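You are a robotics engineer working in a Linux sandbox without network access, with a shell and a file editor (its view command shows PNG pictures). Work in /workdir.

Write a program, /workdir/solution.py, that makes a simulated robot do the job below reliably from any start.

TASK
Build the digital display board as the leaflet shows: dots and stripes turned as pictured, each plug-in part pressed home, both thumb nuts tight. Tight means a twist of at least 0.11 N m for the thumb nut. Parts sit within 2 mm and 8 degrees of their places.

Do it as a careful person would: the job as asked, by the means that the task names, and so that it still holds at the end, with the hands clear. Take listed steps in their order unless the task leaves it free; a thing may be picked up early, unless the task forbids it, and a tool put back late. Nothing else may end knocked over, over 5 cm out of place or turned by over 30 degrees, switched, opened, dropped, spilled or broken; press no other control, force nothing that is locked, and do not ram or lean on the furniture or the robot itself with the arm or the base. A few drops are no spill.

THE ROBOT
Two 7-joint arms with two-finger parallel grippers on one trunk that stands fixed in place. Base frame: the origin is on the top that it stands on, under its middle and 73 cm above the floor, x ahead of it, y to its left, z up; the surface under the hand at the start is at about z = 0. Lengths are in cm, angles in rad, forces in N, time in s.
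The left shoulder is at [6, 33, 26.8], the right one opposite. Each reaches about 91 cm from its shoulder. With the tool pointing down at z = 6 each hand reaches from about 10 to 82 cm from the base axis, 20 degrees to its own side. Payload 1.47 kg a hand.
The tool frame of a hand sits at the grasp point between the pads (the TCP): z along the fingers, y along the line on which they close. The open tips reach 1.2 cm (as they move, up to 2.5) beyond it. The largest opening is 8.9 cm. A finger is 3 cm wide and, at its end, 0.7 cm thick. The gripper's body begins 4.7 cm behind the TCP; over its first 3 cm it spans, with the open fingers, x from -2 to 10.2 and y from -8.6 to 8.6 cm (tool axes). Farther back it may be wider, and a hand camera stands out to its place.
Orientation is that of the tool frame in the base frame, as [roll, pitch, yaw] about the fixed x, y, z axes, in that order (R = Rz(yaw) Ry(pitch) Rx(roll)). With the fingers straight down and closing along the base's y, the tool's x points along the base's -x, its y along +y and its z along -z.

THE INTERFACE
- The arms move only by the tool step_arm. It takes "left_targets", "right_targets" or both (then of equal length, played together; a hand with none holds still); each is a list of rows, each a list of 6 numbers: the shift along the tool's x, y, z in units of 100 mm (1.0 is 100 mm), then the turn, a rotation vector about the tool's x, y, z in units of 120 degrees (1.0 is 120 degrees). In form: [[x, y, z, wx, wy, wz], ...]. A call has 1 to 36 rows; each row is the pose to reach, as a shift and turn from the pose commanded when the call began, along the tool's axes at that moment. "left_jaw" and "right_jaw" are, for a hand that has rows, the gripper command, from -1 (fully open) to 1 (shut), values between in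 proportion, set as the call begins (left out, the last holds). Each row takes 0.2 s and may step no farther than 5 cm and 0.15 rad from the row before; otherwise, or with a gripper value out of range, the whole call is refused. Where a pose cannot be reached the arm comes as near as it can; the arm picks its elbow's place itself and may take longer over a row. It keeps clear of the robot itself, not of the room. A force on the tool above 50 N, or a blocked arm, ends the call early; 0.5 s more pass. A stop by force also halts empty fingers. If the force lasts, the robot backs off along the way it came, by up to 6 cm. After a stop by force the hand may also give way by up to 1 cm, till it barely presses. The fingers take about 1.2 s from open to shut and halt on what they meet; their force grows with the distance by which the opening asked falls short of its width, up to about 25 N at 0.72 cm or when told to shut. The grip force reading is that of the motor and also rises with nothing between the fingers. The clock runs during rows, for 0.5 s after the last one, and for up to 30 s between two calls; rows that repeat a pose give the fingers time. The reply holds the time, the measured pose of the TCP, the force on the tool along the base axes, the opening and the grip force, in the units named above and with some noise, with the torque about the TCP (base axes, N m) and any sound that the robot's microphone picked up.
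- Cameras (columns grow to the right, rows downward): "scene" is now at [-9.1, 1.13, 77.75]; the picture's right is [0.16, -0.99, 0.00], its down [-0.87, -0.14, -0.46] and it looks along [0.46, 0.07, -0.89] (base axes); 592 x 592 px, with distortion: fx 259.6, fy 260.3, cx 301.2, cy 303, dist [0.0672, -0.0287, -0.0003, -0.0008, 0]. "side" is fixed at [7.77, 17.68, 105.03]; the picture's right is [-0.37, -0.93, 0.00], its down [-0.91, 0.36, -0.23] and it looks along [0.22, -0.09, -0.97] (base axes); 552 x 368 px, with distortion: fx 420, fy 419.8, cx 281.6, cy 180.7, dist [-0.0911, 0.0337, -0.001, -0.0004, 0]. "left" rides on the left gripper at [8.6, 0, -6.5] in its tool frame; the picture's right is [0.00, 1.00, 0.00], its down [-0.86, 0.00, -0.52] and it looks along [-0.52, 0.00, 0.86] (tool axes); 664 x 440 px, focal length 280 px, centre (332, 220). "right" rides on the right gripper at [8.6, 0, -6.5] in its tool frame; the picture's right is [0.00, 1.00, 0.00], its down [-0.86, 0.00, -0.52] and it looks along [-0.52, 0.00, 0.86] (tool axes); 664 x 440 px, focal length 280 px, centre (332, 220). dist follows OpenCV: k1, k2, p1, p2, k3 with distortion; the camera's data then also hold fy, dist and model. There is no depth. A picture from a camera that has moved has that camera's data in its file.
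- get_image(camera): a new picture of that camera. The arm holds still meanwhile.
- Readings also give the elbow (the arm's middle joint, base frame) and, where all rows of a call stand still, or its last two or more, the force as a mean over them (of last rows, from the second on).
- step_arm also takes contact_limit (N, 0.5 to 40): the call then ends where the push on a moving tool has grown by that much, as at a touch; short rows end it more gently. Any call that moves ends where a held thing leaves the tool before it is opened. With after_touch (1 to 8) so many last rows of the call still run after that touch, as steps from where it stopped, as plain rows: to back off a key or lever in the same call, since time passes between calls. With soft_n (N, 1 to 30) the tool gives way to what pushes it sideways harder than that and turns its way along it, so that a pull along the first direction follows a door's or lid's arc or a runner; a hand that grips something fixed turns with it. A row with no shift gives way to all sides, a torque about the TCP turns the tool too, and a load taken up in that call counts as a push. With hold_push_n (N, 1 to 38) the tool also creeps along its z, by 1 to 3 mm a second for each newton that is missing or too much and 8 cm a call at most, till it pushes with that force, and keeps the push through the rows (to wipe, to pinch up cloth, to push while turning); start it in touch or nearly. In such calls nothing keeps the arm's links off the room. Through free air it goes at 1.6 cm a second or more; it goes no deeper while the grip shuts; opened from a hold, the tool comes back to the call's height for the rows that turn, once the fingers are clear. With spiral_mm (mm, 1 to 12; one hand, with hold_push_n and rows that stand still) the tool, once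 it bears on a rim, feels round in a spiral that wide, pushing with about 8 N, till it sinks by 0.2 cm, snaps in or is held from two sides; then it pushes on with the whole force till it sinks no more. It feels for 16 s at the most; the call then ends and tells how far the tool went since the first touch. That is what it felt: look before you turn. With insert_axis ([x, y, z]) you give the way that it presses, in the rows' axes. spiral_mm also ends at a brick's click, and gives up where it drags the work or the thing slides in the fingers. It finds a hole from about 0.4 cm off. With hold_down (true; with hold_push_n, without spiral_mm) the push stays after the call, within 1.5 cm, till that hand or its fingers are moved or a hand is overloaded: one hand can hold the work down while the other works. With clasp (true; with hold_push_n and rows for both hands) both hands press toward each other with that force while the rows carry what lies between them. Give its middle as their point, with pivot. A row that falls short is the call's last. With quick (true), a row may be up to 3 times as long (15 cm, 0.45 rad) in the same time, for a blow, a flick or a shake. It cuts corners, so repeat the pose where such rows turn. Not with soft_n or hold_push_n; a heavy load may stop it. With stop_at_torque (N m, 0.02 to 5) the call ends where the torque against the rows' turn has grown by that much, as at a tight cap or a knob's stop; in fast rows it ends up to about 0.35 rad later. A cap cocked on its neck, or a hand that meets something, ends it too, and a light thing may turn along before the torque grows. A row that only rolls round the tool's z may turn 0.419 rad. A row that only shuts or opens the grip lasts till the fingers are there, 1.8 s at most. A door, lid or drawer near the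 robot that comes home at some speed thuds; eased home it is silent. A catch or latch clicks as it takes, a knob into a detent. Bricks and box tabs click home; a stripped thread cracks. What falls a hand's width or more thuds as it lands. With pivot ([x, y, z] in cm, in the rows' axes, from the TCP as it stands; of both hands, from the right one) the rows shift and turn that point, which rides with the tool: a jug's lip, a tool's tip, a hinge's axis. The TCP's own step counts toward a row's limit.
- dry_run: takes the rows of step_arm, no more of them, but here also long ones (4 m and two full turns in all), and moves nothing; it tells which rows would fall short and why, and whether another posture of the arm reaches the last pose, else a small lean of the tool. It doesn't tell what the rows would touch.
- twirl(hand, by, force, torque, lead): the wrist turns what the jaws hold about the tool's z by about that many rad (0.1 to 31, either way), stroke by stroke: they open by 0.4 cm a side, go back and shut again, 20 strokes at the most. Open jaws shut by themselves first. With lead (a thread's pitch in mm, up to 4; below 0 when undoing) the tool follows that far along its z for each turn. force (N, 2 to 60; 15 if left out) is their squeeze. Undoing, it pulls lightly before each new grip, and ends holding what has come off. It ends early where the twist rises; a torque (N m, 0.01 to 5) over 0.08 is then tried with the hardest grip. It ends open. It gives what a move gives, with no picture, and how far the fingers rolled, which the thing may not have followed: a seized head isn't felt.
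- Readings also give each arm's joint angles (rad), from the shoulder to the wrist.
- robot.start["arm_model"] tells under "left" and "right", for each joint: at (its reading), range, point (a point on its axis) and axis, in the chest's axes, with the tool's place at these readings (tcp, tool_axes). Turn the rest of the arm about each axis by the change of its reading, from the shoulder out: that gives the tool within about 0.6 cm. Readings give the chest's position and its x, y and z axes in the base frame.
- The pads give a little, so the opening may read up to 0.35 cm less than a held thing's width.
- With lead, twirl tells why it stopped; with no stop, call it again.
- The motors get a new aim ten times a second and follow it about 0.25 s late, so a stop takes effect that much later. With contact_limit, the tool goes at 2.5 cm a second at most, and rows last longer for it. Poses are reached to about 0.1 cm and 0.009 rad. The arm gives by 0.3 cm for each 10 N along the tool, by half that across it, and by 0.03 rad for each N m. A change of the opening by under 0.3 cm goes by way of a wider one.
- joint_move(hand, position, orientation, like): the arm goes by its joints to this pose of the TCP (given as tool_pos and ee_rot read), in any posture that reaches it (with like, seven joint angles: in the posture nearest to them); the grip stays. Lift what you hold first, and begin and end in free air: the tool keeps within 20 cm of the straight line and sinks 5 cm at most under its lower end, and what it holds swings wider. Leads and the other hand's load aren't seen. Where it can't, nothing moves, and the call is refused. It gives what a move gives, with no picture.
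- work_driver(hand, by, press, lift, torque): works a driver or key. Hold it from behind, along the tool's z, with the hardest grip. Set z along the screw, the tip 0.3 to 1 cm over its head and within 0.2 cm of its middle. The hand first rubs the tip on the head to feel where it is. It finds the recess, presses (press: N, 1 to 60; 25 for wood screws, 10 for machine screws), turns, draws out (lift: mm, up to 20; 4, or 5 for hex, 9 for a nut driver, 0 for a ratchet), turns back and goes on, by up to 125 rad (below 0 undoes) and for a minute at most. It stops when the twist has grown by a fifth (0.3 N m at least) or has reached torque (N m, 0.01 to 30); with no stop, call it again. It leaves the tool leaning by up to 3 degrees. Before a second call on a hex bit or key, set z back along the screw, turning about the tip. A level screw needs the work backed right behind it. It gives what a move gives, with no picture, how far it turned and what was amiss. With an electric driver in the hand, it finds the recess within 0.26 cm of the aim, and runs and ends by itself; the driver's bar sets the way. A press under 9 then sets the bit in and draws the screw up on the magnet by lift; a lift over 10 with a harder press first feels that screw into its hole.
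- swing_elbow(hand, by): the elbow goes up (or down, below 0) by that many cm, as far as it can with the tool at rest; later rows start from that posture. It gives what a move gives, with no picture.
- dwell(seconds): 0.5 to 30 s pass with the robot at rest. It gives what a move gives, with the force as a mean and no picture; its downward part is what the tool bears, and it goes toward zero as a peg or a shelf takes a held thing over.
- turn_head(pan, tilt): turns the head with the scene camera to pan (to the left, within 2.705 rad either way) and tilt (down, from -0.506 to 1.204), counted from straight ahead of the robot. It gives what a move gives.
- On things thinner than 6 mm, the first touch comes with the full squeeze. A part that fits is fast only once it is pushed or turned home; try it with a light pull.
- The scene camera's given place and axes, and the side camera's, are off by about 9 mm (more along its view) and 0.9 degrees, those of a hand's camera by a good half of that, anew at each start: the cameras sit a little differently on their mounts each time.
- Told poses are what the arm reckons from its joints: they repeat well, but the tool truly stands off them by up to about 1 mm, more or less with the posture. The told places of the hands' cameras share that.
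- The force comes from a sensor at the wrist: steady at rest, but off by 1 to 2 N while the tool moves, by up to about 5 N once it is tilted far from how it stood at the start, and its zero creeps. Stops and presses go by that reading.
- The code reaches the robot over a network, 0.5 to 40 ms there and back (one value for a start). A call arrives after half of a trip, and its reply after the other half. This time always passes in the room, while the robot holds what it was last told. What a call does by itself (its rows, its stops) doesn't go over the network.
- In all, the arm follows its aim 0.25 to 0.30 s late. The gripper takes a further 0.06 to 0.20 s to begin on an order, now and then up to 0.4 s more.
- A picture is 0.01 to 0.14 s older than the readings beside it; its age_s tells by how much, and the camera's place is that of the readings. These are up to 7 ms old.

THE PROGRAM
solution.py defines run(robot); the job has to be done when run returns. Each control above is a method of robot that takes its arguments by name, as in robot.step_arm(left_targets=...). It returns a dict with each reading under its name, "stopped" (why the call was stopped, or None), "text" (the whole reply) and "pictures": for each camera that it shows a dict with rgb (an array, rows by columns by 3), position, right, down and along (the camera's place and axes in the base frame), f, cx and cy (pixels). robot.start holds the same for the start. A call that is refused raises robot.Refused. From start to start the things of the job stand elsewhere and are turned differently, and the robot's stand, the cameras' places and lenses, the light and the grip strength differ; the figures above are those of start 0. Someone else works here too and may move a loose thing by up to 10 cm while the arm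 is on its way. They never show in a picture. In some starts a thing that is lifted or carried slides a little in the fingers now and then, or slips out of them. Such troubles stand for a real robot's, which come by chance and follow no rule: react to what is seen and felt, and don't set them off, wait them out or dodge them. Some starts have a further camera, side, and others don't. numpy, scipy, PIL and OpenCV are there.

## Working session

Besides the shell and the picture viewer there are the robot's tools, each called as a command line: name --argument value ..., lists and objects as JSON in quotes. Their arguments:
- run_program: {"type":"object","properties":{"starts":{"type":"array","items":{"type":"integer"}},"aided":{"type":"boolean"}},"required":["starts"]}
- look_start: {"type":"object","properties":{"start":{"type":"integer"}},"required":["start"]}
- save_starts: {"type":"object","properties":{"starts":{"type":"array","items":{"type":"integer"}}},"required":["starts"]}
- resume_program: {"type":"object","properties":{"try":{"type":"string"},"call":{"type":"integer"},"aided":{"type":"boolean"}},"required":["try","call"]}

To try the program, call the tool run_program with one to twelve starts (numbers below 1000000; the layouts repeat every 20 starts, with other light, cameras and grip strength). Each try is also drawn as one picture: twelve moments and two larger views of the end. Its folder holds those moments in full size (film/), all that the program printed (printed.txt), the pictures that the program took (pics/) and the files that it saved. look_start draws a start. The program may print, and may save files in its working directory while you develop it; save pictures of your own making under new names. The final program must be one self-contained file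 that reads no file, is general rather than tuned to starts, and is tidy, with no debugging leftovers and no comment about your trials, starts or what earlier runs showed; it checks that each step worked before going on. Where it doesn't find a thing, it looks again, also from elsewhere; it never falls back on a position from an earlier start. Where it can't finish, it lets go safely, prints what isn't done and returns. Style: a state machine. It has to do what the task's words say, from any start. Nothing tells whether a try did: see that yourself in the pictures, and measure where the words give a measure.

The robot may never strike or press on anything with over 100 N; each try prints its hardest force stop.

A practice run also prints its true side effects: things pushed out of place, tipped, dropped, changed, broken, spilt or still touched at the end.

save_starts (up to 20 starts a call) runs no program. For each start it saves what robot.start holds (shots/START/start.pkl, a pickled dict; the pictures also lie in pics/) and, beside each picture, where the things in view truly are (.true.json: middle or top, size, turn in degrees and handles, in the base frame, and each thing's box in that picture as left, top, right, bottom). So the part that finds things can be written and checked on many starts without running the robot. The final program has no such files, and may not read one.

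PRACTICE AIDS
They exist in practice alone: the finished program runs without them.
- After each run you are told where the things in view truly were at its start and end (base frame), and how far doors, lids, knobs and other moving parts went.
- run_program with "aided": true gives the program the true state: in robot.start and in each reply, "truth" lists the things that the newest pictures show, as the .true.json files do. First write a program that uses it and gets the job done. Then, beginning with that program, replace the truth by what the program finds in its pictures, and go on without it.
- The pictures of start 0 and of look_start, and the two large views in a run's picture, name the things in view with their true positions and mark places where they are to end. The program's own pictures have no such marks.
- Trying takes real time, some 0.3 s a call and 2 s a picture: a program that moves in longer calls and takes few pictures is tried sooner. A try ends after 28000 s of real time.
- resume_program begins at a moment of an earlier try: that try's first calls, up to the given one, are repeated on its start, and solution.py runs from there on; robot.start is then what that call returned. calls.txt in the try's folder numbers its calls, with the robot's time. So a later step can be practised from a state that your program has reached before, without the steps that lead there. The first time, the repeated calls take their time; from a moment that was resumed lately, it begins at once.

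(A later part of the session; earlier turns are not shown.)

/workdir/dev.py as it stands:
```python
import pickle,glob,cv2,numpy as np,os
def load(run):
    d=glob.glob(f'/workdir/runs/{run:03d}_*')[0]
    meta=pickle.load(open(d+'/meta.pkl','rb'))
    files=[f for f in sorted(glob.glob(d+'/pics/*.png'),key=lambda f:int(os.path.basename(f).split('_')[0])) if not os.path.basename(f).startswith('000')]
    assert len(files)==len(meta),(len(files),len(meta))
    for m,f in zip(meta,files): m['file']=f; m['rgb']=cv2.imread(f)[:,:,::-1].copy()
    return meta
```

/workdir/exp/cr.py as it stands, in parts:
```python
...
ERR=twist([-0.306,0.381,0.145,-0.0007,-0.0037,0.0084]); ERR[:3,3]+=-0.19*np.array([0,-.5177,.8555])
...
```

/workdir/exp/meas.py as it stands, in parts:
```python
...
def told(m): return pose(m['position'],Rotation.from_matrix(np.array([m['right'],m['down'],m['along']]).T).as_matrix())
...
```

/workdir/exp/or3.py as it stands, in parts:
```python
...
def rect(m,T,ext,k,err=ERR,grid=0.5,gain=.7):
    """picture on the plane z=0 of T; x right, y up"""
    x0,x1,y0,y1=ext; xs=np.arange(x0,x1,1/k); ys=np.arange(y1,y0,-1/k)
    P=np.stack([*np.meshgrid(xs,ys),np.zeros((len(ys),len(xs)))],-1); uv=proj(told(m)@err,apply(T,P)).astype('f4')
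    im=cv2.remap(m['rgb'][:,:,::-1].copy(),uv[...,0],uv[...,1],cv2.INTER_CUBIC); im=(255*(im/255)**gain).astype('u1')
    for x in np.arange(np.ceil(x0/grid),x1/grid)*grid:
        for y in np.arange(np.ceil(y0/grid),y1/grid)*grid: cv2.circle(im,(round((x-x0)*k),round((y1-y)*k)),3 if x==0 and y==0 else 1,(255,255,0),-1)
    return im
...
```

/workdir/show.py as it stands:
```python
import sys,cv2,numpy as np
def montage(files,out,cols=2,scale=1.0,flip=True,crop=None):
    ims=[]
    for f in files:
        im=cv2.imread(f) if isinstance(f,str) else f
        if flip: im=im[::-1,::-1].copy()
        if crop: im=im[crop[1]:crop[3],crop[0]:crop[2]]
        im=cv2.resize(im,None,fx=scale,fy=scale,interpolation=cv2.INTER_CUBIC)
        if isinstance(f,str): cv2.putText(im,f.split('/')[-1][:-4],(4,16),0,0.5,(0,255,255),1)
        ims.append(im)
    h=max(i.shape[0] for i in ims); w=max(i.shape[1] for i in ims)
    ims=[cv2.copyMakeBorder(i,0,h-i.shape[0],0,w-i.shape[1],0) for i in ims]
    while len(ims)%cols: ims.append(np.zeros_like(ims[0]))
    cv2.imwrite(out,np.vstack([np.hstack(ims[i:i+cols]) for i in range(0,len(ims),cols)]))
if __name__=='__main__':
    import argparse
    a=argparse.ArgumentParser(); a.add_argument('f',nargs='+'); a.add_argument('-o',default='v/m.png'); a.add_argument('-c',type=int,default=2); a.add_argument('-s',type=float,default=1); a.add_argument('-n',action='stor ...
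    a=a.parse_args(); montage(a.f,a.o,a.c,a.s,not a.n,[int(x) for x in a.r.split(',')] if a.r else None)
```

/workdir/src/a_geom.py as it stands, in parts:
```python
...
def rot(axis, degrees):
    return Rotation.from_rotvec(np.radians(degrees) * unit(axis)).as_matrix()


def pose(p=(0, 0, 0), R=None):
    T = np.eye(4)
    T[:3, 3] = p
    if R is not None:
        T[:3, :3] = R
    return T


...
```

```bash
cd /workdir && cat exp/meas.py exp/cr.py exp/or3.py exp/plib.py exp/e5.py exp/e2.py && python3 truth.py | cut -c1-900 && python3 -c "
import json
print(json.dumps(json.load(open('shots/3/pics/000_left.true.json')))[:3000])"
```

```text
# dev: measuring dimensions with edge fits
import sys; sys.path.insert(0,'/workdir')
from dev import *
exec(''.join(open('/workdir/src/'+f).read() for f in ('a_geom.py','c_solid.py')))
PAINTS=['black','white','red','green','blue','metal','wood','pink','brown','orange','yellow','brass','slot','navy','glass','grey']
F,CC=280.,np.array([331.5,219.5])
def told(m): return pose(m['position'],Rotation.from_matrix(np.array([m['right'],m['down'],m['along']]).T).as_matrix())
def proj(C,P):
    d=(P-C[:3,3])@C[:3,:3]; return d[...,:2]/np.maximum(d[...,2:],0.5)*F+CC
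def visible(shape,T,C,crease=False,occ=()):
    P,t,na,nb,pa=shape.edges; eye=apply(inv(T),C[:3,3]); v=eye-P
    fa=(na*v).sum(1)>0; fb=(nb*v).sum(1)>0
    k=np.flatnonzero((fa^fb)|(fa&fb&((pa[:,0]!=pa[:,1])|(crease&((na*nb).sum(1)<0.5)))))
    k=k[~shape.hides(P[k],eye)]
    for s,To in occ: k=k[~s.hides(apply(inv(To)@T,P[k]),apply(inv(To),C[:3,3]),0.1)]
    return k
def measure(img,C,P,t,reach):
    uv=proj(C,P); d=proj(C,P+0.01*unit(t))-uv; d=unit(d); n=d[:,::-1]*[1,-1]
    s=np.arange(-reach-1,reach+1.01,0.5)
    prof=0
    for o in (-1,0,1):
        g=(uv[:,None]+s[None,:,None]*n[:,None]+o*d[:,None]).astype('f4')
        prof=prof+cv2.remap(img,g[...,0],g[...,1],cv2.INTER_CUBIC)/3
    g=np.linalg.norm(prof[:,2:]-prof[:,:-2],axis=2); s=s[1:-1]
    pk=(g[:,1:-1]>=g[:,2:])&(g[:,1:-1]>=g[:,:-2])
    sc=g[:,1:-1]*pk*np.exp(-s[1:-1]**2/2/reach**2); i=sc.argmax(1)+1; r=np.arange(len(P))
    a,b,c=g[r,i-1],g[r,i],g[r,i+1]; off=s[i]+0.25*(a-c)/np.minimum(a-2*b+c,-1e-6)
    ok=(sc.max(1)>4)&(uv>5).all(1)&(uv<[658,434]).all(1)
    return uv+n*np.where(ok,off,0)[:,None],n,np.minimum(b/12,1)*ok
def prep(m): return cv2.GaussianBlur(m['rgb'].astype('f4'),(0,0),0.6)
def handmask(m):
    g=cv2.GaussianBlur(m['rgb'].max(2),(0,0),2)<62; lab,n=ndimage.label(g); ids=set(lab[-1])-{0}
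    return cv2.dilate(np.isin(lab,list(ids)).astype('u1'),np.ones((9,9)))>0
def fit_params(build,p0,views,Cs,reaches=(4,3,2,1.5),crease=False,prior=None,masks=None):
    """build(p)->(shape,T); sample count must not change with p so points are mapped through solid corners"""
    p=np.array(p0,float); imgs=[prep(m) for m in views]
    for reach in reaches:
        sh,T=build(p); P,t,*_=sh.edges
        # linear map of every edge sample on corners
        idx=[];base=0
        for s in sh.solids:
            if not s.thin:
                owner={(f[i-1],f[i]):k for k,f in enumerate(s.faces) for i in range(len(f))}
                for (i,j) in owner:
                    L=np.linalg.norm(s.corners[j]-s.corners[i])
                    if i<j and L>0.015:
                        n=max(1,round(L/sh.step)); idx+=[(base+i,base+j,(q+.5)/n) for q in range(n)]
            base+=len(s.corners)
        idx=np.array(idx); I,J,W=idx[:,0].astype(int),idx[:,1].astype(int),idx[:,2:]
        def pts(p):
            s,T=build(p); return apply(T,s.corners[I]*(1-W)+s.corners[J]*W)
        P0=pts(p); dP=np.array([(pts(p+1e-3*e)-P0)/1e-3 for e in np.eye(len(p))])
        obs=[]
        for vi,(im,C) in enumerate(zip(imgs,Cs)):
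            k=visible(sh,T,C,crease); q,n,w=measure(im,C,P0[k],t[k]@T[:3,:3].T,reach)
            if masks is not None: u=np.clip(q.astype(int),0,[663,439]); w=w*~masks[vi][u[:,1],u[:,0]]
            obs.append((k,q,n,w))
        def res(d):
            Q=P0+np.tensordot(d,dP,1)
            r=[((proj(C,Q[k])-q)*n).sum(1)*w for C,(k,q,n,w) in zip(Cs,obs)]
            return np.concatenate(r+[(p+d-p0)/(prior if prior is not None else 1.)*0.3])
        r=optimize.least_squares(res,np.zeros(len(p)),loss='cauchy',f_scale=reach/5); p=p+r.x
    return p,np.median(np.abs(r.fun[r.fun!=0]))
def draw(m,C,items,k=3,half=None,centre=None,crease=True,gain=0.7):
    im=cv2.resize(m['rgb'][:,:,::-1],None,fx=k,fy=k,interpolation=cv2.INTER_CUBIC); im=(255*(im/255)**gain).astype('u1')
    for sh,T in items:
        i=visible(sh,T,C,crease)
        for u in proj(C,apply(T,sh.edges[0][i])): 
            if np.abs(u).max()<2000: cv2.circle(im,tuple(int(round(x)) for x in (u+0.5)*k-0.5),0 if k<4 else 1,(0,255,255),-1)
    if half: im=cv2.getRectSubPix(im,(2*half*k,2*half*k) if np.isscalar(half) else (2*half[0]*k,2*half[1]*k),tuple(float(x) for x in (proj(C,np.array(centre,float))+.5)*k))
    return im[::-1,::-1].copy()
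from show import montage
np.set_printoptions(precision=3,suppress=True,linewidth=160)
import sys; sys.path.insert(0,'/workdir'); sys.path.insert(0,'/workdir/exp')
from meas import *
ERR=twist([-0.306,0.381,0.145,-0.0007,-0.0037,0.0084]); ERR[:3,3]+=-0.19*np.array([0,-.5177,.8555])
def crop(m,p,half=(40,40),k=4,err=None,gain=0.7):
    C=told(m)@(ERR if m['cam']=='right' and err is None else err if err is not None else np.eye(4))
    u=proj(C,np.array(p,float)); im=cv2.getRectSubPix(m['rgb'][:,:,::-1].copy(),(2*half[0],2*half[1]),(float(u[0]),float(u[1])))
    im=cv2.resize(im,None,fx=k,fy=k,interpolation=cv2.INTER_CUBIC)[::-1,::-1]; return (255*(im/255)**gain).astype('u1')
import sys; sys.path.insert(0,'/workdir/exp')
from cr import *
def rect(m,T,ext,k,err=ERR,grid=0.5,gain=.7):
    """picture on the plane z=0 of T; x right, y up"""
    x0,x1,y0,y1=ext; xs=np.arange(x0,x1,1/k); ys=np.arange(y1,y0,-1/k)
    P=np.stack([*np.meshgrid(xs,ys),np.zeros((len(ys),len(xs)))],-1); uv=proj(told(m)@err,apply(T,P)).astype('f4')
    im=cv2.remap(m['rgb'][:,:,::-1].copy(),uv[...,0],uv[...,1],cv2.INTER_CUBIC); im=(255*(im/255)**gain).astype('u1')
    for x in np.arange(np.ceil(x0/grid),x1/grid)*grid:
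        for y in np.arange(np.ceil(y0/grid),y1/grid)*grid: cv2.circle(im,(round((x-x0)*k),round((y1-y)*k)),3 if x==0 and y==0 else 1,(255,255,0),-1)
    return im
if __name__=='__main__':
    m3=load(3)
    L=[rect(m3[42],pose([22.368,16.465,1.486],rot(Z,102.44)),(-1.5,1.5,-1.9,1.9),100),
       rect(m3[42],pose([19.439,21.253,1.13],rot(Z,-153.47)),(-2,2,-1,1),100),
       rect(m3[36],pose([44.675,12.442,.977],rot(Z,85.5)),(-1.5,1.5,-1,1),100),rect(m3[34],pose([44.675,12.442,.977],rot(Z,85.5)),(-1.5,1.5,-1,1),100)]
    montage(L,'v/m.png',4,1,flip=False)
    T=pose([34.3,-23.3,1.0],rot(Z,-90))
    montage([rect(m3[i],T@pose([0,0,z]),(-11,11,-9,10),32,grid=1) for i,z in ((25,0),(26,1.0))],'v/m2.png',2,1,flip=False)
TB=pose([33.1,2.25,0],rot(Z,-90))
def tip(w): return np.sqrt(5.5**2-(w/2-0.9)**2)-3.03
def setup(robot):
    global rig,L,R,rb
    rb=Logged(robot); rig=Rig(rb); rig.room=room_shape([33.1,2.25],pose([52,10,0]))
    L,R=rig.arms['left'],rig.arms['right']
def pic(a,tag): rb.tag=tag; return a.look()
def say(*a): print('>>',*a)
def truth(name):
    for t in rig.reading.get('truth') or []:
        if name in t['name']: print('      truth',t['name'],t['centre'],t['yaw'],t.get('tilt'),t.get('foot_top_z'))
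def down(a,by,step=0.04,**o):
    return a.follow(through([a.pose,shifted(a.pose,-by*Z)],step),rest=0,**o)
def go(a,T,**o):
    a.glide(T,rest=1,**o)
def grab(a,T,w,then=(),tag=''):
    a.travel(shifted(T,2.5*Z),then=[T,*then],width=w+1.2); pic(a,tag+' above'); go(a,T); pic(a,tag+' before')
    a.follow([T],width=0,rest=3); pic(a,tag+' closed'); a.glide(shifted(T,3*Z),rest=1); pic(a,tag+' lifted')
def probe(a,T,offs,up=0.55,depth=0.45):
    """T: tool pose at first touch"""
    for o in offs:
        S=shifted(T,np.array([o[0],o[1],0])); 
        if len(o)>2: S=pose(S[:3,3],rot(Z,o[2])@S[:3,:3])
        a.glide(shifted(S,up*Z),rest=1); f0=a.force; p0=a.pose
        a.follow(through([shifted(S,up*Z),shifted(S,-depth*Z)],0.12),rest=2)
        say('probe',o,'start',(p0[:2,3]-T[:2,3]).round(2),'end',(a.pose[:3,3]-T[:3,3]).round(2),'dF',(a.force-f0).round(1),'snap' if 'heard' in rig.reading['text'] else '')
        if a.pose[2,3]<T[2,3]-0.22: return True
        a.glide(shifted(S,up*Z),step=0.5)
def push(a,F,rows=8,**o):
    r=a.stay(rows,hold_push_n=F,**o); a.aim=a.pose; return r
TB=pose([33.07,2.28,0],rot(Z,-90))
def tool(p,side,lean,w,below,corner=0):
    """pad point on p; fingertips `below` past it"""
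    Rm=downward(side,lean); return pose(np.array(p)-Rm@[corner,0,tip(w)-below],Rm)
def move(name,P,S,Gs,w,above=0.9,forces=(10,16),pre=None):
    G=min(Gs,key=lambda G:R.reach_cost(P@G,S@G)); say(name,'cost',R.reach_cost(P@G,S@G))
    R.travel(shifted(P@G,2*Z),then=[P@G],width=w+1.0); pic(R,name+' above'); R.glide(P@G,rest=1,step=1)
    R.follow([P@G],width=0,rest=2); R.glide(shifted(P@G,3*Z),rest=1)
    T=S@G; R.travel(shifted(T,(above+0.7)*Z),then=[T]); R.glide(shifted(T,above*Z),rest=1); pic(R,name+' hover'); truth(name)
    say('target',T[:3,3].round(2))
    for dz in np.arange(above-0.2,-0.65,-0.2):
        R.glide(shifted(T,dz*Z),rest=1)
        if R.force[2]>14: break
    pic(R,name+' in'); truth(name)
    R.glide(shifted(R.aim,0.3*Z),rest=1)
    R.stay(3,width=w+0.7); R.glide(shifted(R.aim,2.5*Z),rest=1); pic(R,name+' left'); truth(name)
def both(z,w,side=0,lean=0,corner=0,below=0): return [tool([0,0,z],side+s,lean,w,below,corner) for s in (0,180)]
def run(robot):
    setup(robot); L.travel(pose([30,39,24],downward(10)))
    move('short chip',pose([44.675,12.44,0],rot(Z,85.5)),TB@pose([-0.4,-1.2,1.65]),both(0.62,1.0),1.0)
    move('buzzer',pose([45.3,5.31,0],rot(Z,-37)),TB@pose([-3.4,-4.3,1.65]),both(0.8,1.6),1.6)
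    move('fuse',pose([29.75,-23.72,2.0],rot(Z,-90)),TB@pose([0.1,-4.3,2.42]),both(0,0.6,0,40,-1.5+0.35,0.33),0.6)
    move('coin',pose([29.85,-28.62,2.0],rot(Z,-90)),TB@pose([3.5,-4.3,2.6]),both(0.3,0.3),0.3,above=1.3)
    move('red button',pose([45.8,-14.63,0],rot(Z,-135)),TB@pose([6.1,-4.3,2.1]),both(0.35,1.3),1.3)
    move('spacer',pose([18.35,11.72,0]),TB@pose([-7.9,3.3,1.6]),both(1.1,1.1,90),1.1,above=3.3)
    move('spacer',pose([11.2,-3.2,0],rot(Z,90)),TB@pose([7.9,3.3,1.6]),both(1.1,1.1,90),1.1,above=3.3)
    move('pane',pose([38.8,-23.3,2.0],rot(Z,-90)),TB@pose([0,3.3,3.3]),both(-0.1,4.2),4.2,above=1.7)
    for P,u in ((pose([18.93,-11.19,0]),7.9),(pose([22.8,4.7,0],rot(Z,-90)),-7.9)):
        S=TB@pose([u,3.3,4.2]); G=min(both(0.12,1.8),key=lambda G:R.reach_cost(P@G,S@G))
        R.travel(shifted(P@G,2*Z),then=[P@G],width=2.8); pic(R,'nut above'); R.glide(P@G,rest=1,step=1)
        R.follow([P@G],width=0,rest=2); R.glide(shifted(P@G,3*Z),rest=1)
        T=S@G; R.travel(shifted(T,1.4*Z),then=[T]); R.glide(shifted(T,0.7*Z),rest=1); pic(R,'nut hover')
        for dz in np.arange(0.55,-0.65,-0.15):
            R.glide(shifted(T,dz*Z),rest=1)
            if R.force[2]>3: break
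        pic(R,'nut on'); truth('nut')
        for k in range(3):
            r=rig.call('twirl',hand='right',by=31,lead=0.7,torque=0.16); R.aim=R.pose; pic(R,'nut twirled'); truth('nut')
            if r['stopped']: break
        R.stay(3,width=2.8); R.glide(shifted(R.aim,3*Z),rest=1)
    R.travel(pose([30,2,12],downward(180,10))); pic(R,'end')
def aim(point,side,lean,dist,off=0):
    """tool pose whose camera sees point at distance dist, off degrees from the axis away from the fingers"""
    R=downward(side,lean); ray=R@rot(Y,off)@np.array([-.5177,0,.8555])
    return pose(np.array(point)-dist*ray-R@[8.6,0,-6.4],R)
def run(robot):
    robot=Logged(robot); rig=Rig(robot); rig.room=room_shape([33.1,2.25],pose([52,10,0]))
    L,R=rig.arms['left'],rig.arms['right']
    def look(a,T,tag,low=None):
        robot.tag=tag
        try: a.travel(T,low=low); a.look()
        except Trouble as e: print('TROUBLE',tag,e)
    yes=lambda p:True
    L.travel(pose([30,39,24],downward(10)))
    rig.room=room_shape([33.1,2.25],pose([56,10,0]))
    look(R,pose([56.5,-2,12.5],downward(180,-25)),'leaflet')
    look(R,pose([57,8,13],downward(180,-25)),'leaflet',yes)
    R.glide(pose([50,0,25],downward(180,-25)))
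    R.glide(pose([64,-6,29],downward(180,-25))); robot.tag='leaflet'; R.look()
    R.glide(pose([50,0,25],downward(180,-25)))
    rig.room=room_shape([33.1,2.25],pose([52,10,0]))
    def views(a,p,tag,sides,leans=(0,),h=3.0):
        first=True
        for s in sides:
            for l in leans:
                Rm=downward(s,l); T=pose(np.array([p[0],p[1],h+1.2+(1.5 if l<0 else 0)])-(2.0 if l>=0 else 0.0)*downward(s)[:,0],Rm)
                look(a,T,tag,None if first else yes); first=False
    views(R,[45.2,5.3],'buzzer',[180,135],(-28,),1.0)
    views(R,[45.7,-14.6],'red',[180,90],(0,-25),2.0)
    views(R,[19.5,-11],'nut',[20,90],(0,-25),2.0)
    views(R,[28.8,2.1],'clips',[180,135,90],(0,),4.0)
    views(R,[36.4,-5.7],'stud',[-90,0],(0,-20),4.0)
    views(R,[29.8,-26],'rack',[90,0],(0,-20),3.5)
    look(R,pose([30,-42,24],downward(-15)),'park')
    views(L,[46.2,40.4],'colon',[-150,-90,-30],(0,),2.0)
    views(L,[46.2,40.4],'colon',[-30],(-28,),1.0)
    views(L,[31.7,37.8],'relay',[-120,-60,0],(0,),3.0)
    views(L,[25.1,36.6],'blue',[-60,0,60],(0,),3.0)
    look(L,pose([38,26,11],downward(-120,20)),'foam')
    look(L,pose([32,24,8],downward(-90,0)),'foam',yes)
    look(L,pose([32,26,8],downward(-20,0)),'foam',yes)
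    views(L,[22.3,16.5],'digit',[-20,30],(-28,),1.5)
    views(L,[19.3,21.4],'chip',[0,-60],(-28,),1.5)
    # the fingers seen by the other hand
    L.travel(pose([30,12,22],downward(-90,-50)),width=0) if False else None
    L.travel(pose([30,9,14],downward(90,-30)),width=8.89)
    for side in (-90,-45,0,45):
        R.travel(pose([30,-6,10],downward(side)),width=2.0); robot.tag='hand'; L.look()
coin cell [2.0, 0.3, 2.0] 20 {'yaw', 'foot_top_z', 'name', 'tilt', 'box', 'size', 'centre'}
  0:30,-29,2.0 y-90 t6 | 1:25,-34,2.0 y-90 t6 | 2:20,-39,2.0 y-90 t6 | 3:20,-41,2.0 y-93 t6 | 4:32,-34,2.0 y-89 t6 | 5:23,-29,2.0 y-69 t6 | 6:30,-34,2.0 y-90 t6 | 7:24,-42,2.0 y-89 t6 | 8:29,-33,2.0 y-91 t6 | 9:21,-34,2.0 y-93 t6 | 10:31,-35,2.0 y-105 t6 | 11:30,-29,2.0 y-90 t6 | 12:18,-36,2.0 y-94 t6 | 13:30,-42,2.0 y-96 t6 | 14:29,-31,2.0 y-86 t6 | 15:26,-40,2.0 y-89 t6 | 16:20,-39,2.0 y-90 t6 | 17:21,-31,2.0 y-106 t6 | 18:30,-39,2.0 y-90 t6 | 19:20,-37,2.0 y-101 t6
red window pane [17.6, 4.2, 0.2] 20 {'yaw', 'foot_top_z', 'name', 'tilt', 'box', 'size', 'centre'}
  0:39,-23,2.1 y-90 t0 | 1:34,-28,2.1 y-90 t0 | 2:29,-33,2.1 y-90 t0 | 3:29,-36,2.1 y-93 t0 | 4:41,-29,2.1 y-89 t0 | 5:29,-21,2.1 y-69 t0 | 6:39,-28,2.1 y-90 t0 | 7:33,-36,2.1 y-89 t0 | 8:38,-28,2.1 y-91 t0 | 9:30,-29,2.1 y-93 t0 | 10:41,-32,2.1 y-105 t0 | 11:39,-23,2.1 y-90 t0 | 12:27,-31,2.1 y-94 t0 | 13:39,-38,2.1 y-96 t0 | 14:38,-25,2.1 y-86 t0 | 15:35,-35,2.1 y-89 t0 | 16:29,-33,2.1 y-90 t0 | 17:31,-28,2.1 y-106 t0 | 18:39,-33,2.1 y-90 t0 | 19:30,-34,2.1 y-101 t0
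digit module [2.5, 3.4, 1.4] 80 {'yaw', 'foot_top_z', 'name', 'tilt', 'box', 'size', 'centre'}
  0:40,39,0.7 y132 t0 | 0:31,32,1.8 y131 t0 | 0:31,44,0.7 y129 t0 | 0:22,16,0.7 y103 t0 | 1:34,34,0.7 y66 t0 | 1:40,33,0.7 y-16 t0 | 1:40,-4,0.7 y-143 t0 | 1:21,25,0.8 y116 t17 | 2:12,14,0.7 y-40 t0 | 2:33,10,0.9 y-173 t37 | 2:24,14,1.8 y-176 t0 | 2:30,29,0.7 y174 t0 | 3:28,22,1.8 y-40 t0 | 3:43,-0,0.7 y-9 t0 | 3:21,4,0.7 y91 t0 | 3:22,-4,0.7 y-155 t0 | 4:24,16,0.9 y-163 t37 | 4:44,19,0.7 y-71 t0 | 4:40,34,0.7 y-86 t0 | 4:20,10,0.7 y-114 t0 | 5:44,20,0.7 y5 t0 | 5:29,43,0.7 y87 t0 | 5:43,34,0.7 y-101 t0 | 5:31,16,0.7 y-107 t0 | 6:22,12,0.7 y-121 t0 | 6:24,21,0.7 y125 t0 | 6:38,35,0.7 y-8 t0 | 6:28,-16,0.7 y74 t0 | 7:34,14,0.7 y98 t0 | 7:17,6,0.7 y-70 t0 | 7:34,22,0.7 y-37 t0 | 7:16,11,0.7 y-173 t0 | 8:30,36,0.7 y21 t0 | 8:46,34,0.7 y-178 t0 | 8:34,12,0.9 y112 t37 | 8:43,13,0.7 y-16 t0 | 9:18,22,0.7 y6 t0 | 9:20,28,0.7 y-102 t0 | 9:41,24,0.7 y13 t0 | 9:27,29,1.8 y-24 t0 | 10:44,-7,0.7 y-1
colon module [1.0, 3.4, 1.4] 20 {'yaw', 'foot_top_z', 'name', 'tilt', 'box', 'size', 'centre'}
  0:46,40,0.7 y153 t0 | 1:23,10,0.7 y-121 t180 | 2:18,32,0.7 y-112 t0 | 3:43,6,0.7 y-29 t0 | 4:34,32,0.5 y73 t90 | 5:22,28,0.7 y-127 t0 | 6:44,25,0.7 y-50 t0 | 7:29,7,0.7 y94 t0 | 8:22,0,0.7 y-79 t0 | 9:39,18,0.7 y-52 t0 | 10:46,25,0.7 y109 t0 | 11:24,10,0.7 y-125 t0 | 12:22,14,1.5 y-178 t90 | 13:43,10,0.7 y-8 t0 | 14:29,38,0.9 y16 t11 | 15:43,20,0.7 y163 t0 | 16:36,30,0.7 y-80 t0 | 17:20,9,0.7 y97 t0 | 18:24,19,0.7 y-26 t0 | 19:25,-2,0.7 y-173 t0
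long chip [3.6, 1.5, 1.0] 20 {'yaw', 'foot_top_z', 'name', 'tilt', 'box', 'size', 'centre'}
  0:19,21,0.5 y-153 t0 | 1:36,12,0.8 y-37 t90 | 2:39,19,0.5 y-15 t0 | 3:36,36,0.5 y41 t0 | 4:47,11,0.5 y-157 t0 | 5:23,6,0.5 y-21 t0 | 6:47,-0,0.5 y-134 t0 | 7:8,15,0.5 y107 t0 | 8:25,14,0.5 y-87 t0 | 9:17,9,0.5 y5 t0 | 10:33,32,0.5 y-46 t0 | 11:15,21,0.5 y81 t0 | 12:22,41,0.5 y177 t0 | 13:41,24,0.5 y-175 t0 | 14:25,23,0.5 y59 t0 | 15:45,27,0.5 y6 t0 | 16:37,16,0.5 y64 t0 | 17:42,32,1.1 y32 t22 | 18:34,13,1.5 y24 t4 | 19:16,2,0.5 y14 t0
short chip [2.0, 1.0, 1.0] 20 {'yaw', 'foot_top_z', 'name', 'tilt', 'box', 'size', 'centre'}
  0:45,12,0.5 y86 t0 | 1:18,-9,0.5 y46 t0 | 2:13,7,0.5 y-94 t0 | 3:13,17,0.5 y-46 t0 | 4:44,27,0.5 y-108 t0 | 5:44,29,0.5 y158 t0 | 6:21,0,0.5 y-93 t0 | 7:14,26,0.5 y-12 t0 | 8:44,19,0.5 y90 t180 | 9:19,-2,0.5 y-22 t0 | 10:13,7,0.5 y103 t0 | 11:43,25,0.5 y99 t180 | 12:33,5,0.5 y67 t0 | 13:29,21,1.5 y159 t0 | 14:20,11,0.5 y148 t0 | 15:44,-6,0.5 y-55 t0 | 16:6,-6,0.5 y-21 t0 | 17:46,6,0.5 y27 t0 | 18:10,-1,0.5 y-177 t0 | 19:19,6,0.5 y34 t0
blue capacitor [1.3, 1.3, 2.7] 20 {'yaw', 'foot_top_z', 'name', 'tilt', 'box', 'size', 'centre'}
  0:25,37,0.7 y-178 t90 | 1:17,10,0.6 y128 t90 | 2:25,28,0.7 y84 t90 | 3:24,11,0.6 y75 t90 | 4:30,37,0.6 y62 t90 | 5:27,26,1.4 y-101 t4 | 6:45,30,0.6 y48 t90 | 7:33,7,0.7 y-76 t90 | 8:39,34,0.7 y-121 t90 | 9:35,40,0.7 y-151 t90 | 10:26,29,0.6 y108 t90 | 11:37,34,2.5 y83 t0 | 12:27,29,1.6 y-26 t90 | 13:45,21,0.7 y-162 t90 | 14:44,35,0.7 y-59 t90 | 15:37,-9,0.7 y115 t90 | 16:15,24,0.7 y-98 t90 | 17:35,39,0.7 y-9 t90 | 18:25,-6,0.6 y44 t90 | 19:39,28,0.6 y-98 t90
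brown capacitor [1.0, 1.0, 2.1] 20 {'yaw', 'foot_top_z', 'name', 'tilt', 'box', 'size', 'centre'}
  0:24,9,0.5 y118 t90 | 1:14,20,0.5 y-10 t90 | 2:19,-22,0.5 y62 t90 | 3:43,12,0.5 y97 t90 | 4:48,-12,0.5 y-67 t90 | 5:45,43,0.5 y-25 t90 | 6:26,27,0.5 y158 t90 | 7:35,-20,0.5 y106 t90 | 8:24,10,0.5 y10 t90 | 9:38,-3,0.5 y-90 t90 | 10:27,25,1.0 y119 t7 | 11:30,28,1.9 y165 t32 | 12:26,34,0.5 y70 t90 | 13:22,4,0.5 y-87 t90 | 14:22,8,0.5 y-73 t90 | 15:32,33,0.5 y-59 t90 | 16:11,-19,0.5 y164 t90 | 17:35,28,2.2 y-177 t5 | 18:35,-22,0.5 y179 t90 | 19:41,-12,0.5 y-1 t90
orange relay [1.9, 1.5, 2.0] 20 {'yaw', 'foot_top_z', 'name', 'tilt', 'box', 'size', 'centre'}
  0:32,38,1.0 y57 t0 | 1:44,22,1.0 y55 t0 | 2:14,19,0.8 y59 t90 | 3:23,26,1.0 y29 t0 | 4:30,12,1.0 y179 t0 | 5:41,15,1.0 y-16 t0 | 6:34,34,1.0 y-178 t0 | 7:20,25,2.0 y-158 t0 | 8:22,30,1.0 y-9 t0 | 9:25,36,1.0 y-69 t0 | 10:24,-9,1.0 y54 t0 | 11:43,32,1.0 y110 t0 | 12:11,21,1.0 y69 t0 | 13:37,0,1.0 y79 t0 | 14:32,16,0.8 y46 t90 | 15:37,-16,1.0 y-63 t0 | 16:34,-13,1.0 y176 t0 | 17:23,25,1.0 y-55 t0 | 18:46,17,1.0 y114 t0 | 19:42,23,1.0 y-167 t0
buzzer module [1.6, 1.6, 1.5] 20 {'yaw', 'foot_top_z', 'name', 'tilt', 'box', 'size', 'centre'}
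  0:45,5,0.8 y-37 t0 | 1:18,17,0.8 y12 t0 | 2:36,4,0.8 y94 t0 | 3:46,-18,0.8 y142 t0 | 4:28,32,0.6 y-120 t33 | 5:43,-2,0.8 y-96 t0 | 6:45,5,0.8 y-146 t0 | 7:21,-20,0.8 y22 t2 | 8:42,-7,0.8 y110 t0 | 9:28,14,1.8 y-70 t0 | 10:20,7,0.8 y101 t0 | 11:43,41,0.8 y109 t0 | 12:13,-11,0.8 y-51 t0 | 13:46,-5,0.8 y-11 t0 | 14:45,28,0.8 y167 t0 | 15:18,-18,0.8 y158 t0 | 16:15,-20,0.8 y-54 t0 | 17:22,33,0.8 y58 t0 | 18:48,22,0.8 y-162 t0 | 19:26,30,0.8 y40 t0
white fuse [3.2, 0.6, 0.6] 20 {'yaw', 'foot_top_z', 'name', 'tilt', 'box', 'size', 'centre'}
  0:30,-24,2.0 y-90 t14 | 1:25,-29,2.0 y-90 t14 | 2:20,-34,2.0 y-90 t14 | 3:20,-36,2.0 y-93 t14 | 4:32,-30,2.0 y-89 t14 | 5:21,-25,2.0 y-69 t14 | 6:30,-29,2.0 y-90 t14 | 7:24,-37,2.0 y-89 t14 | 8:29,-28,2.0 y-91 t14 | 9:21,-29,2.0 y-93 t14 | 10:32,-30,2.0 y-105 t14 | 11:30,-24,2.0 y-90 t14 | 12:18,-31,2.0 y-94 t14 | 13:30,-38,2.0 y-96 t14 | 14:28,-26,2.0 y-86 t14 | 15:26,-36,2.0 y-89 t14 | 16:20,-34,2.0 y-90 t14 | 17:23,-26,2.0 y-106 t14 | 18:30,-34,2.0 y-90 t14 | 19:21,-33,2.0 y-101 t14
red button cap [1.3, 1.3, 1.0] 2 {'yaw', 'foot_top_z', 'name', 'tilt', 'box', 'size', 'centre'}
  0:46,-15,0.5 y132 t0 | 7:32,-3,0.5 y14 t0
yellow button cap [1.3, 1.3, 1.0] 1 {'yaw', 'foot_top_z', 'name', 'tilt', 'size', 'centre'}
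  0:58,-21,0.5 y74 t0
white spacer [1.1, 1.1, 1.7] 37 {'yaw', 'foot_top_z', 'name', 'tilt', 'box', 'size', 'centre'}
  1:26,-39,0.9 y-79 t0 | 1:29,-42,0.9 y77 t0 | 2:34,-9,0.9 y-105 t0 | 2:34,-20,0.9 y-118 t0 | 3:42,-26,0.9 y58 t0 | 3:40,-31,0.9 y-131 t0 | 4:29,-42,0.9 y47 t0 | 4:17,-2,0.9 y-39 t0 | 5:18,-37,0.9 y-73 t0 | 5:48,3,0.9 y129 t0 | 6:43,9,0.9 y133 t0 | 6:14,-10,0.9 y32 t0 | 7:35,-14,0.9 y10 t0 | 8:23,-13,0.9 y95 t0 | 8:20,-27,0.9 y170 t0 | 9:37,11,0.9 y-37 t0 | 9:16,-5,0.9 y61 t0 | 10:17,-40,0.9 y75 t0 | 10:19,-7,0.9 y10 t0 | 11:39,-36,0.9 y-125 t0 | 11:48,-19,0.9 y-173 t0 | 12:32,-42,0.9 y9 t0 | 12:14,-16,0.9 y-32 t0 | 13:25,-44,0.9 y173 t0 | 13:24,-37,0.9 y86 t0 | 14:32,-25,1.9 y108 t0 | 14:20,0,0.9 y47 t0 | 15:11,-10,0.9 y-176 t0 | 15:13,-25,0.9 y-138 t0 | 16:9,-11,0.9 y-59 t0 | 16:40,-47,0.9 y89 t0 | 17:47,-3,0.9 y-91 t0 | 17:24,-17,1.9 y96 t0 | 18:30,-42,1.9 y-138 t0 | 18:48,-11,0.9 y-59 t0 | 19:51,-28,0.9 y-64 t0 | 19:22,-11,0.9 y-156 t0
{"time_s": 0.0, "things": [{"name": "coin cell", "centre": [19.5, -40.9, 2.0], "size": [2.0, 0.3, 2.0], "yaw": -93.0, "tilt": 6, "foot_top_z": [0.9, 3.1]}, {"name": "white spacer", "centre": [41.9, -26.2, 0.9], "size": [1.1, 1.1, 1.7], "yaw": 58.0, "tilt": 0, "foot_top_z": [0.0, 1.7], "box": [51, 150, 68, 161]}, {"name": "white spacer", "centre": [40.0, -31.4, 0.9], "size": [1.1, 1.1, 1.7], "yaw": -131.0, "tilt": 0, "foot_top_z": [0.0, 1.7], "box": [6, 137, 26, 148]}, {"name": "red window pane", "centre": [28.8, -36.0, 2.1], "size": [17.6, 4.2, 0.2], "yaw": -93.0, "tilt": 0, "foot_top_z": [2.0, 2.3]}, {"name": "digit module", "centre": [28.1, 21.8, 1.8], "size": [2.5, 3.4, 1.4], "yaw": -40.0, "tilt": 0, "foot_top_z": [1.1, 2.5], "box": [386, 19, 423, 61]}, {"name": "digit module", "centre": [43.0, -0.4, 0.7], "size": [2.5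, 3.4, 1.4], "yaw": -9.0, "tilt": 0, "foot_top_z": [0.0, 1.4], "box": [225, 151, 251, 173]}, {"name": "digit module", "centre": [21.4, 4.2, 0.7], "size": [2.5, 3.4, 1.4], "yaw": 91.0, "tilt": 0, "foot_top_z": [0.0, 1.4]}, {"name": "digit module", "centre": [22.2, -4.5, 0.7], "size": [2.5, 3.4, 1.4], "yaw": -155.0, "tilt": 0, "foot_top_z": [0.0, 1.4]}, {"name": "colon module", "centre": [43.3, 6.1, 0.7], "size": [1.0, 3.4, 1.4], "yaw": -29.0, "tilt": 0, "foot_top_z": [0.0, 1.4], "box": [271, 155, 295, 173]}, {"name": "long chip", "centre": [36.5, 36.1, 0.5], "size": [3.6, 1.5, 1.0], "yaw": 41.0, "tilt": 0, "foot_top_z": [0.0, 1.0], "box": [487, 99, 511, 129]}, {"name": "short chip", "centre": [13.2, 16.9, 0.5], "size": [2.0, 1.0, 1.0], "yaw": -46.0, "tilt": 0, "foot_top_z": [0.0, 1.0]}, {"name": "blue capacitor", "centre": [24.1, 11.1, 0.6], "size": [1.3, 1.3, 2.7], "yaw": 75.0, "tilt": 90, "foot_top_z": [-0.3, 1.6], "box": [304, 0, 317, 15]}, {"name": "brown capacitor", "centre": [42.9, 12.3, 0.5], "size": [1.0, 1.0, 2.1], "yaw": 97.0, "tilt": 90, "foot_top_z": [0.0, 1.0], "box": [321, 152, 329, 167]}, {"name": "orange relay", "centre": [22.9, 26.4, 1.0], "size": [1.9, 1.5, 2.0], "yaw": 29.0, "tilt": 0, "foot_top_z": [0.0, 2.0]}, {"name": "buzzer module", "centre": [46.2, -18.1, 0.8], "size": [1.6, 1.6, 1.5], "yaw": 142.0, "tilt": 0, "foot_top_z": [0.0, 1.5], "box": [119, 176, 134, 189]}, {"name": "white fuse", "centre": [19.7, -36.0, 2.0], "size": [3.2, 0.6, 0.6], "yaw": -93.0, "tilt": 14, "foot_top_z": [1.6, 2.4]}]}
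```

View /workdir/start0/pics/000_side.png

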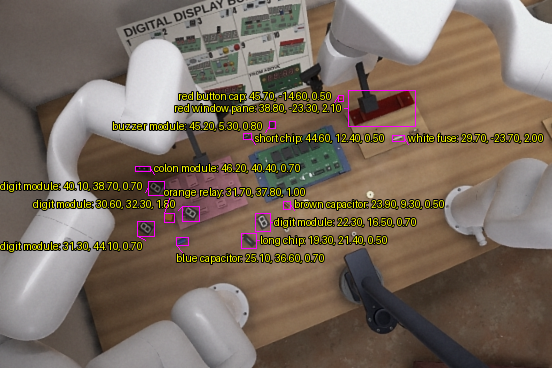

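```bash
cd /workdir && ls runs/003*/pics | wc -l && ls runs/004*/pics | tr '\n' ' ' && python3 - <<'E'
from dev import *
from show import montage
m=load(4)
print([(i,x['tag'],x['cam']) for i,x in enumerate(m)])
montage([m[i]['file'] for i in (34,35,36,28)],'v/m.png',2,1.3)
m=load(3)
print([(i,x['tag'],x['cam']) for i,x in enumerate(m)])
E
```

```text
96
000_left.json 000_left.png 000_right.json 000_right.png 000_scene.json 000_scene.png 000_side.json 000_side.png 005_right.json 005_right.png 008_right.json 008_right.png 011_right.json 011_right.png 015_right.json 015_right.png 017_right.json 017_right.png 020_right.json 020_right.png 022_right.json 022_right.png 025_right.json 025_right.png 027_right.json 027_right.png 030_right.json 030_right.png 032_right.json 032_right.png 034_right.json 034_right.png 037_right.json 037_right.png 039_right.json 039_right.png 042_right.json 042_right.png 044_right.json 044_right.png 048_right.json 048_right.png 050_right.json 050_right.png 053_right.json 053_right.png 055_right.json 055_right.png 060_right.json 060_right.png 062_right.json 062_right.png 065_right.json 065_right.png 067_right.json 067_right.png 069_right.json 069_right.png 073_left.json 073_left.png 075_left.json 075_left.png 078_left.json 078_left.png 080_left.json 080_left.png 083_left.json 083_left.png 085_left.json 085_left.png 090_left.json 090_left.png 092_left.json 092_left.png 095_left.json 095_left.png 100_left.json 100_left.png 102_left.json 102_left.png 104_left.json 104_left.png 107_left.json 107_left.png 109_left.json 109_left.png 111_left.json 111_left.png 114_left.json 114_left.png 119_left.json 119_left.png 121_left.json 121_left.png 123_left.json 123_left.png 126_left.json 126_left.png [(0, 'leaflet', 'right'), (1, 'leaflet', 'right'), (2, 'leaflet', 'right'),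 (3, 'buzzer', 'right'), (4, 'buzzer', 'right'), (5, 'red', 'right'), (6, 'red', 'right'), (7, 'red', 'right'), (8, 'red', 'right'), (9, 'nut', 'right'), (10, 'nut', 'right'), (11, 'nut', 'right'), (12, 'nut', 'right'), (13, 'clips', 'right'), (14, 'clips', 'right'), (15, 'clips', 'right'), (16, 'stud', 'right'), (17, 'stud', 'right'), (18, 'stud', 'right'), (19, 'stud', 'right'), (20, 'rack', 'right'), (21, 'rack', 'right'), (22, 'rack', 'right'), (23, 'rack', 'right'), (24, 'park', 'right'), (25, 'colon', 'left'), (26, 'colon', 'left'), (27, 'colon', 'left'), (28, 'relay', 'left'), (29, 'relay', 'left'), (30, 'relay', 'left'), (31, 'blue', 'left'), (32, 'blue', 'left'), (33, 'blue', 'left'), (34, 'foam', 'left'), (35, 'foam', 'left'), (36, 'foam', 'left'), (37, 'digit', 'left'), (38, 'digit', 'left'), (39, 'chip', 'left'), (40, 'chip', 'left'), (41, 'hand', 'left'), (42, 'hand', 'left'), (43, 'hand', 'left'), (44, 'hand', 'left')]
[(0, 'board', 'right'), (1, 'board', 'right'), (2, 'board', 'right'), (3, 'board', 'right'), (4, 'board', 'right'), (5, 'board', 'right'), (6, 'board', 'right'), (7, 'board', 'right'), (8, 'board', 'right'), (9, 'board', 'right'), (10, 'board', 'right'), (11, 'board', 'right'), (12, 'board', 'right'), (13, 'board', 'right'), (14, 'board', 'right'), (15, 'board', 'right'), (16, 'board', 'right'), (17, 'board', 'right'), (18, 'fingers', 'right'), (19, 'fingers', 'right'), (20, 'fingers', 'right'), (21, 'fingers', 'right'), (22, 'fingers', 'right'), (23, 'fingers', 'right'), (24, 'fingers', 'right'), (25, 'rack', 'right'), (26, 'rack', 'right'), (27, 'rack', 'right'), (28, 'rack', 'right'), (29, 'rack', 'right'), (30, 'rack', 'right'), (31, 'leaflet', 'right'), (32, 'leaflet', 'right'), (33, 'leaflet', 'right'), (34, 'part', 'right'), (35, 'part',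 'right'), (36, 'part', 'right'), (37, 'part', 'right'), (38, 'part', 'right'), (39, 'part', 'right'), (40, 'part', 'right'), (41, 'part', 'right'), (42, 'part', 'right'), (43, 'part', 'right')]
```

View /workdir/v/m.png

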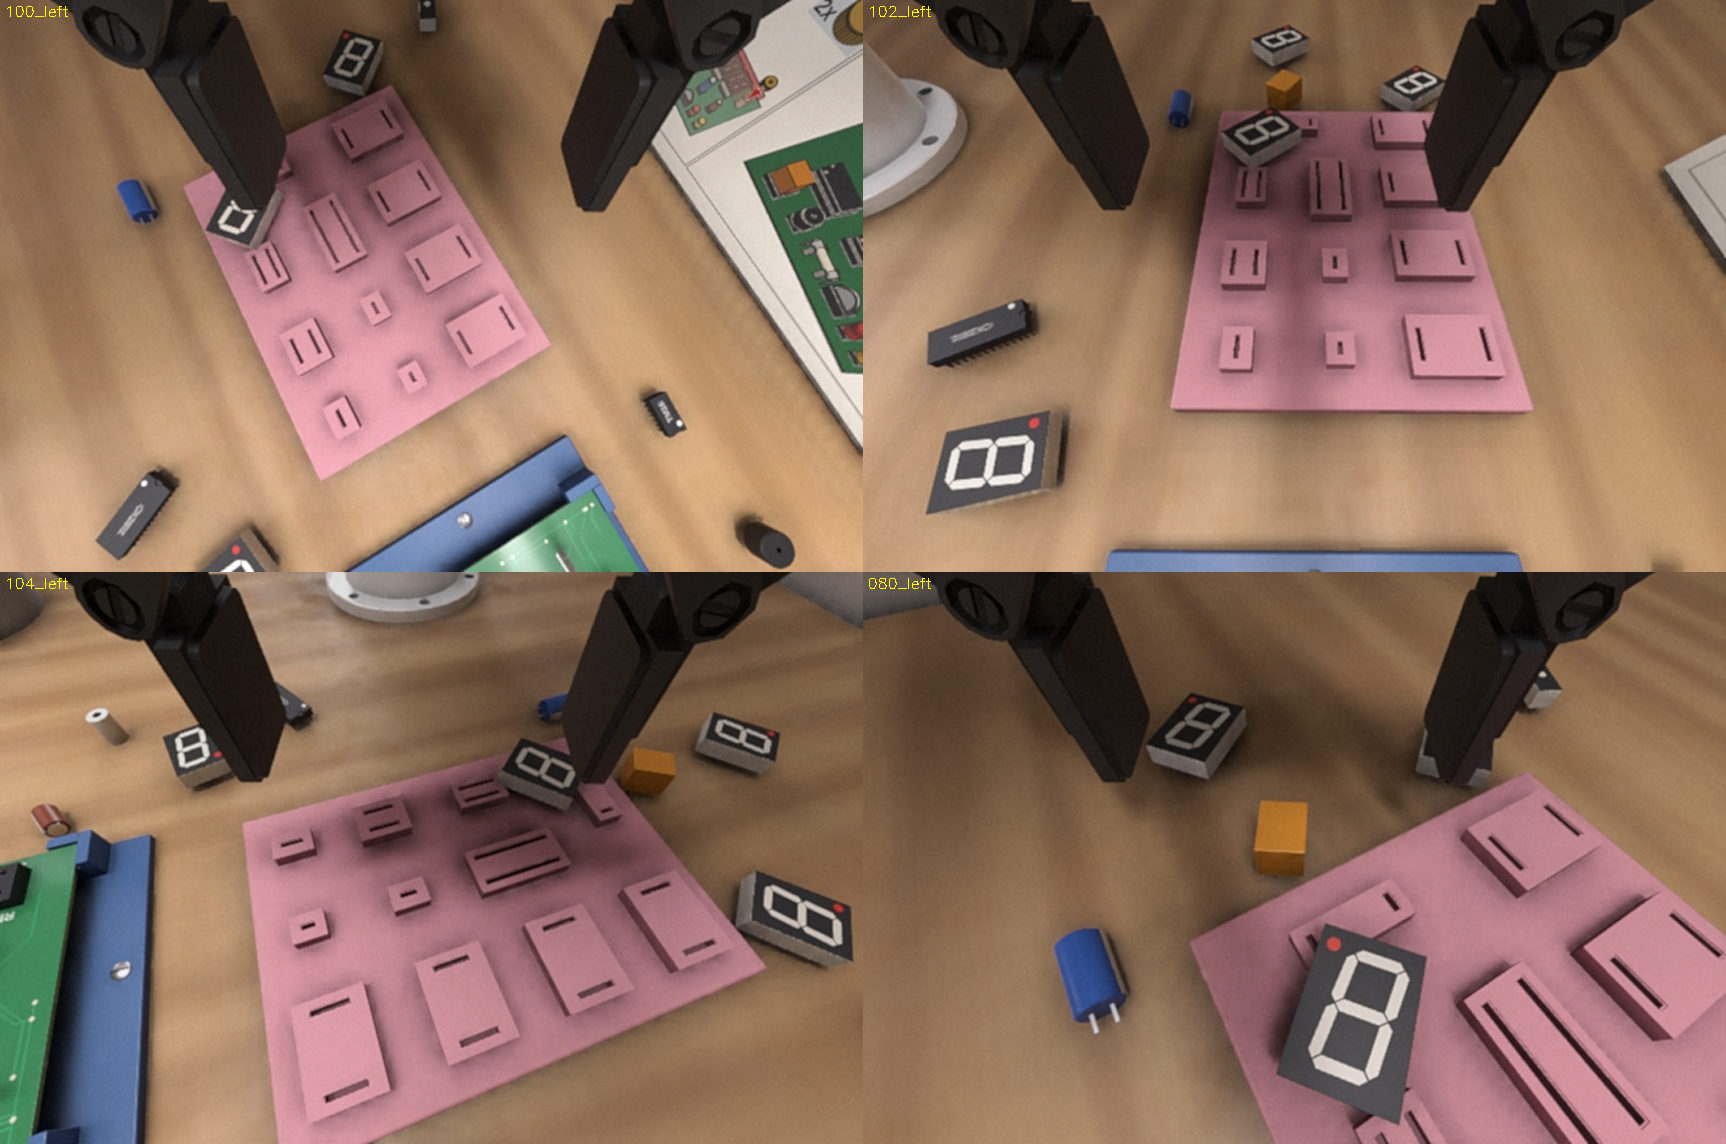

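```bash
cd /workdir && cat exp/m3.py exp/m5.py && python3 - <<'E'
import sys; sys.path.insert(0,'exp')
from or3 import *
m=load(3)
for i in range(18): print(i,(told(m[i])@ERR)[:3,3].round(1),(told(m[i])@ERR)[:3,2].round(2))
TB=pose([33.07,2.28,0],rot(Z,-90))
montage([rect(m[0],TB@pose([0,0,1.6]),(-13,13,-8,8),60,grid=1)],'v/m.png',1,1,flip=False)
montage([m[i]['file'] for i in (3,7,11,15)],'v/m2.png',2,1.3)
E
```

```text
import sys; sys.path.insert(0,'/workdir/exp')
from cr import *
m3=load(3); m4=load(4)
def C(m): return told(m)@ERR
def place(p): return pose([p[0],p[1],0],rot(Z,p[2]*57.3))
out=[]
def do(name,build,p0,views,ctr,reaches=(6,4,3,2,1.5),half=45,crease=False):
    p,e=fit_params(build,p0,views,[C(m) for m in views],reaches,crease=crease)
    print(name,p,'yaw',p[2]*57.3,round(e,3))
    for m in views[:2]: out.append(draw(m,C(m),[build(p)],k=3,half=half,centre=ctr))
    return p
box=lambda p:(Shape([prism(oblong(0,0,p[3],p[4]),p[5],p[6],'grey','black')]),place(p))
boxk=lambda p:(Shape([prism(oblong(0,0,p[3],p[4]),p[5],p[6],'black')]),place(p))
cyl=lambda p:(Shape([prism(circle(0,0,p[3],36),p[4],p[5],'black')]),place([p[0],p[1],0]))
if __name__=='__main__':
    print([ (i,m['tag']) for i,m in enumerate(m3)][25:])
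    do('digit',box,[22.3,16.5,103/57.3,2.5,3.4,.5,1.4],m3[41:44],[22.3,16.5,1],half=50)
    do('long',boxk,[19.3,21.4,-153/57.3,3.6,1.5,.55,1.0],m3[41:44],[19.3,21.4,1],half=50)
    do('short',boxk,[44.6,12.4,86/57.3,2,1,.55,1.0],m3[34:38],[44.6,12.4,1],half=50)
    do('buzzer',cyl,[45.2,5.3,0,.8,.5,1.5],m4[3:5]+m3[34:38],[45.2,5.3,1],half=50)
    do('red',cyl,[45.7,-14.6,0,.63,0,.9],m4[5:9],[45.7,-14.6,.5],half=50)
    do('nut',cyl,[19.5,-11.4,0,.85,0,.7],m4[9:13],[19.5,-11.4,.5],half=50,reaches=(10,8,6,4,3,2,1.5))
    do('spacer',cyl,[18.3,11.7,0,.55,0,1.7],m3[38:44],[18.3,11.7,1],half=50)
    montage(out,'v/m.png',5,1,flip=False)
import sys; sys.path.insert(0,'/workdir/exp')
from m3 import *
do('nut',cyl,[19.3,-11.1,0,.9,0,.75],m4[9:13],[19.3,-11.1,.5],half=50,reaches=(5,4,3,2,1.5))
def lying(p): return Shape([prism(circle(0,0,p[3],24),-p[4]/2,p[4]/2,'brown')]),pose([p[0],p[1],p[5]],rot(Z,p[2]*57.3)@rot(Y,90))
print([ (t['name'],t['centre'],t['yaw']) for t in m3[39]['truth'] if 'brown' in t['name']])
best=[]
for a in range(0,180,20):
    p,e=fit_params(lying,[23.9,9.3,a/57.3,.5,1.6,.5],m3[38:41],[C(m) for m in m3[38:41]],(8,6,4,3,2,1.5),prior=np.array([1,1,1,.05,.1,.1])); best.append((e,p)); print(a,e,p)
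p=min(best,key=lambda x:x[0])[1]
do('brown',lying,p,m3[38:41],[23.9,9.3,.5],half=50)
montage(out,'v/m.png',5,1,flip=False)
0 [24.8  2.7 18.6] [ 0.52 -0.   -0.86]
1 [26.8  7.7 10.6] [ 0.83 -0.01 -0.56]
2 [26.7 -2.3 10.5] [ 0.83  0.   -0.55]
3 [28.4  2.7 18.6] [ 0.11 -0.   -0.99]
4 [27.   8.6 14.6] [ 0.36 -0.37 -0.85]
5 [35.8  7.1 14.7] [ 0.   -0.51 -0.86]
6 [29.6 14.3 14.7] [ 0.   -0.51 -0.86]
7 [32.8  9.4 11.1] [-0.   -0.86 -0.51]
8 [36.6  9.  15.6] [-0.36 -0.37 -0.86]
9 [37.3  3.4 15.7] [-0.52 -0.   -0.86]
10 [37.1 -2.6 15.6] [-0.37  0.37 -0.85]
11 [36.3 -1.2 14.7] [ 0.01  0.52 -0.86]
12 [30.2 -8.3 14.7] [ 0.01  0.52 -0.86]
13 [33.4 -3.4 11. ] [ 0.    0.86 -0.51]
14 [27.5 -3.1 14.6] [ 0.37  0.37 -0.85]
15 [25.   1.2 15.4] [ 0.51  0.09 -0.86]
16 [25.   1.2 15.4] [ 0.51  0.09 -0.86]
17 [25.   1.2 15.4] [ 0.51  0.09 -0.86]
```

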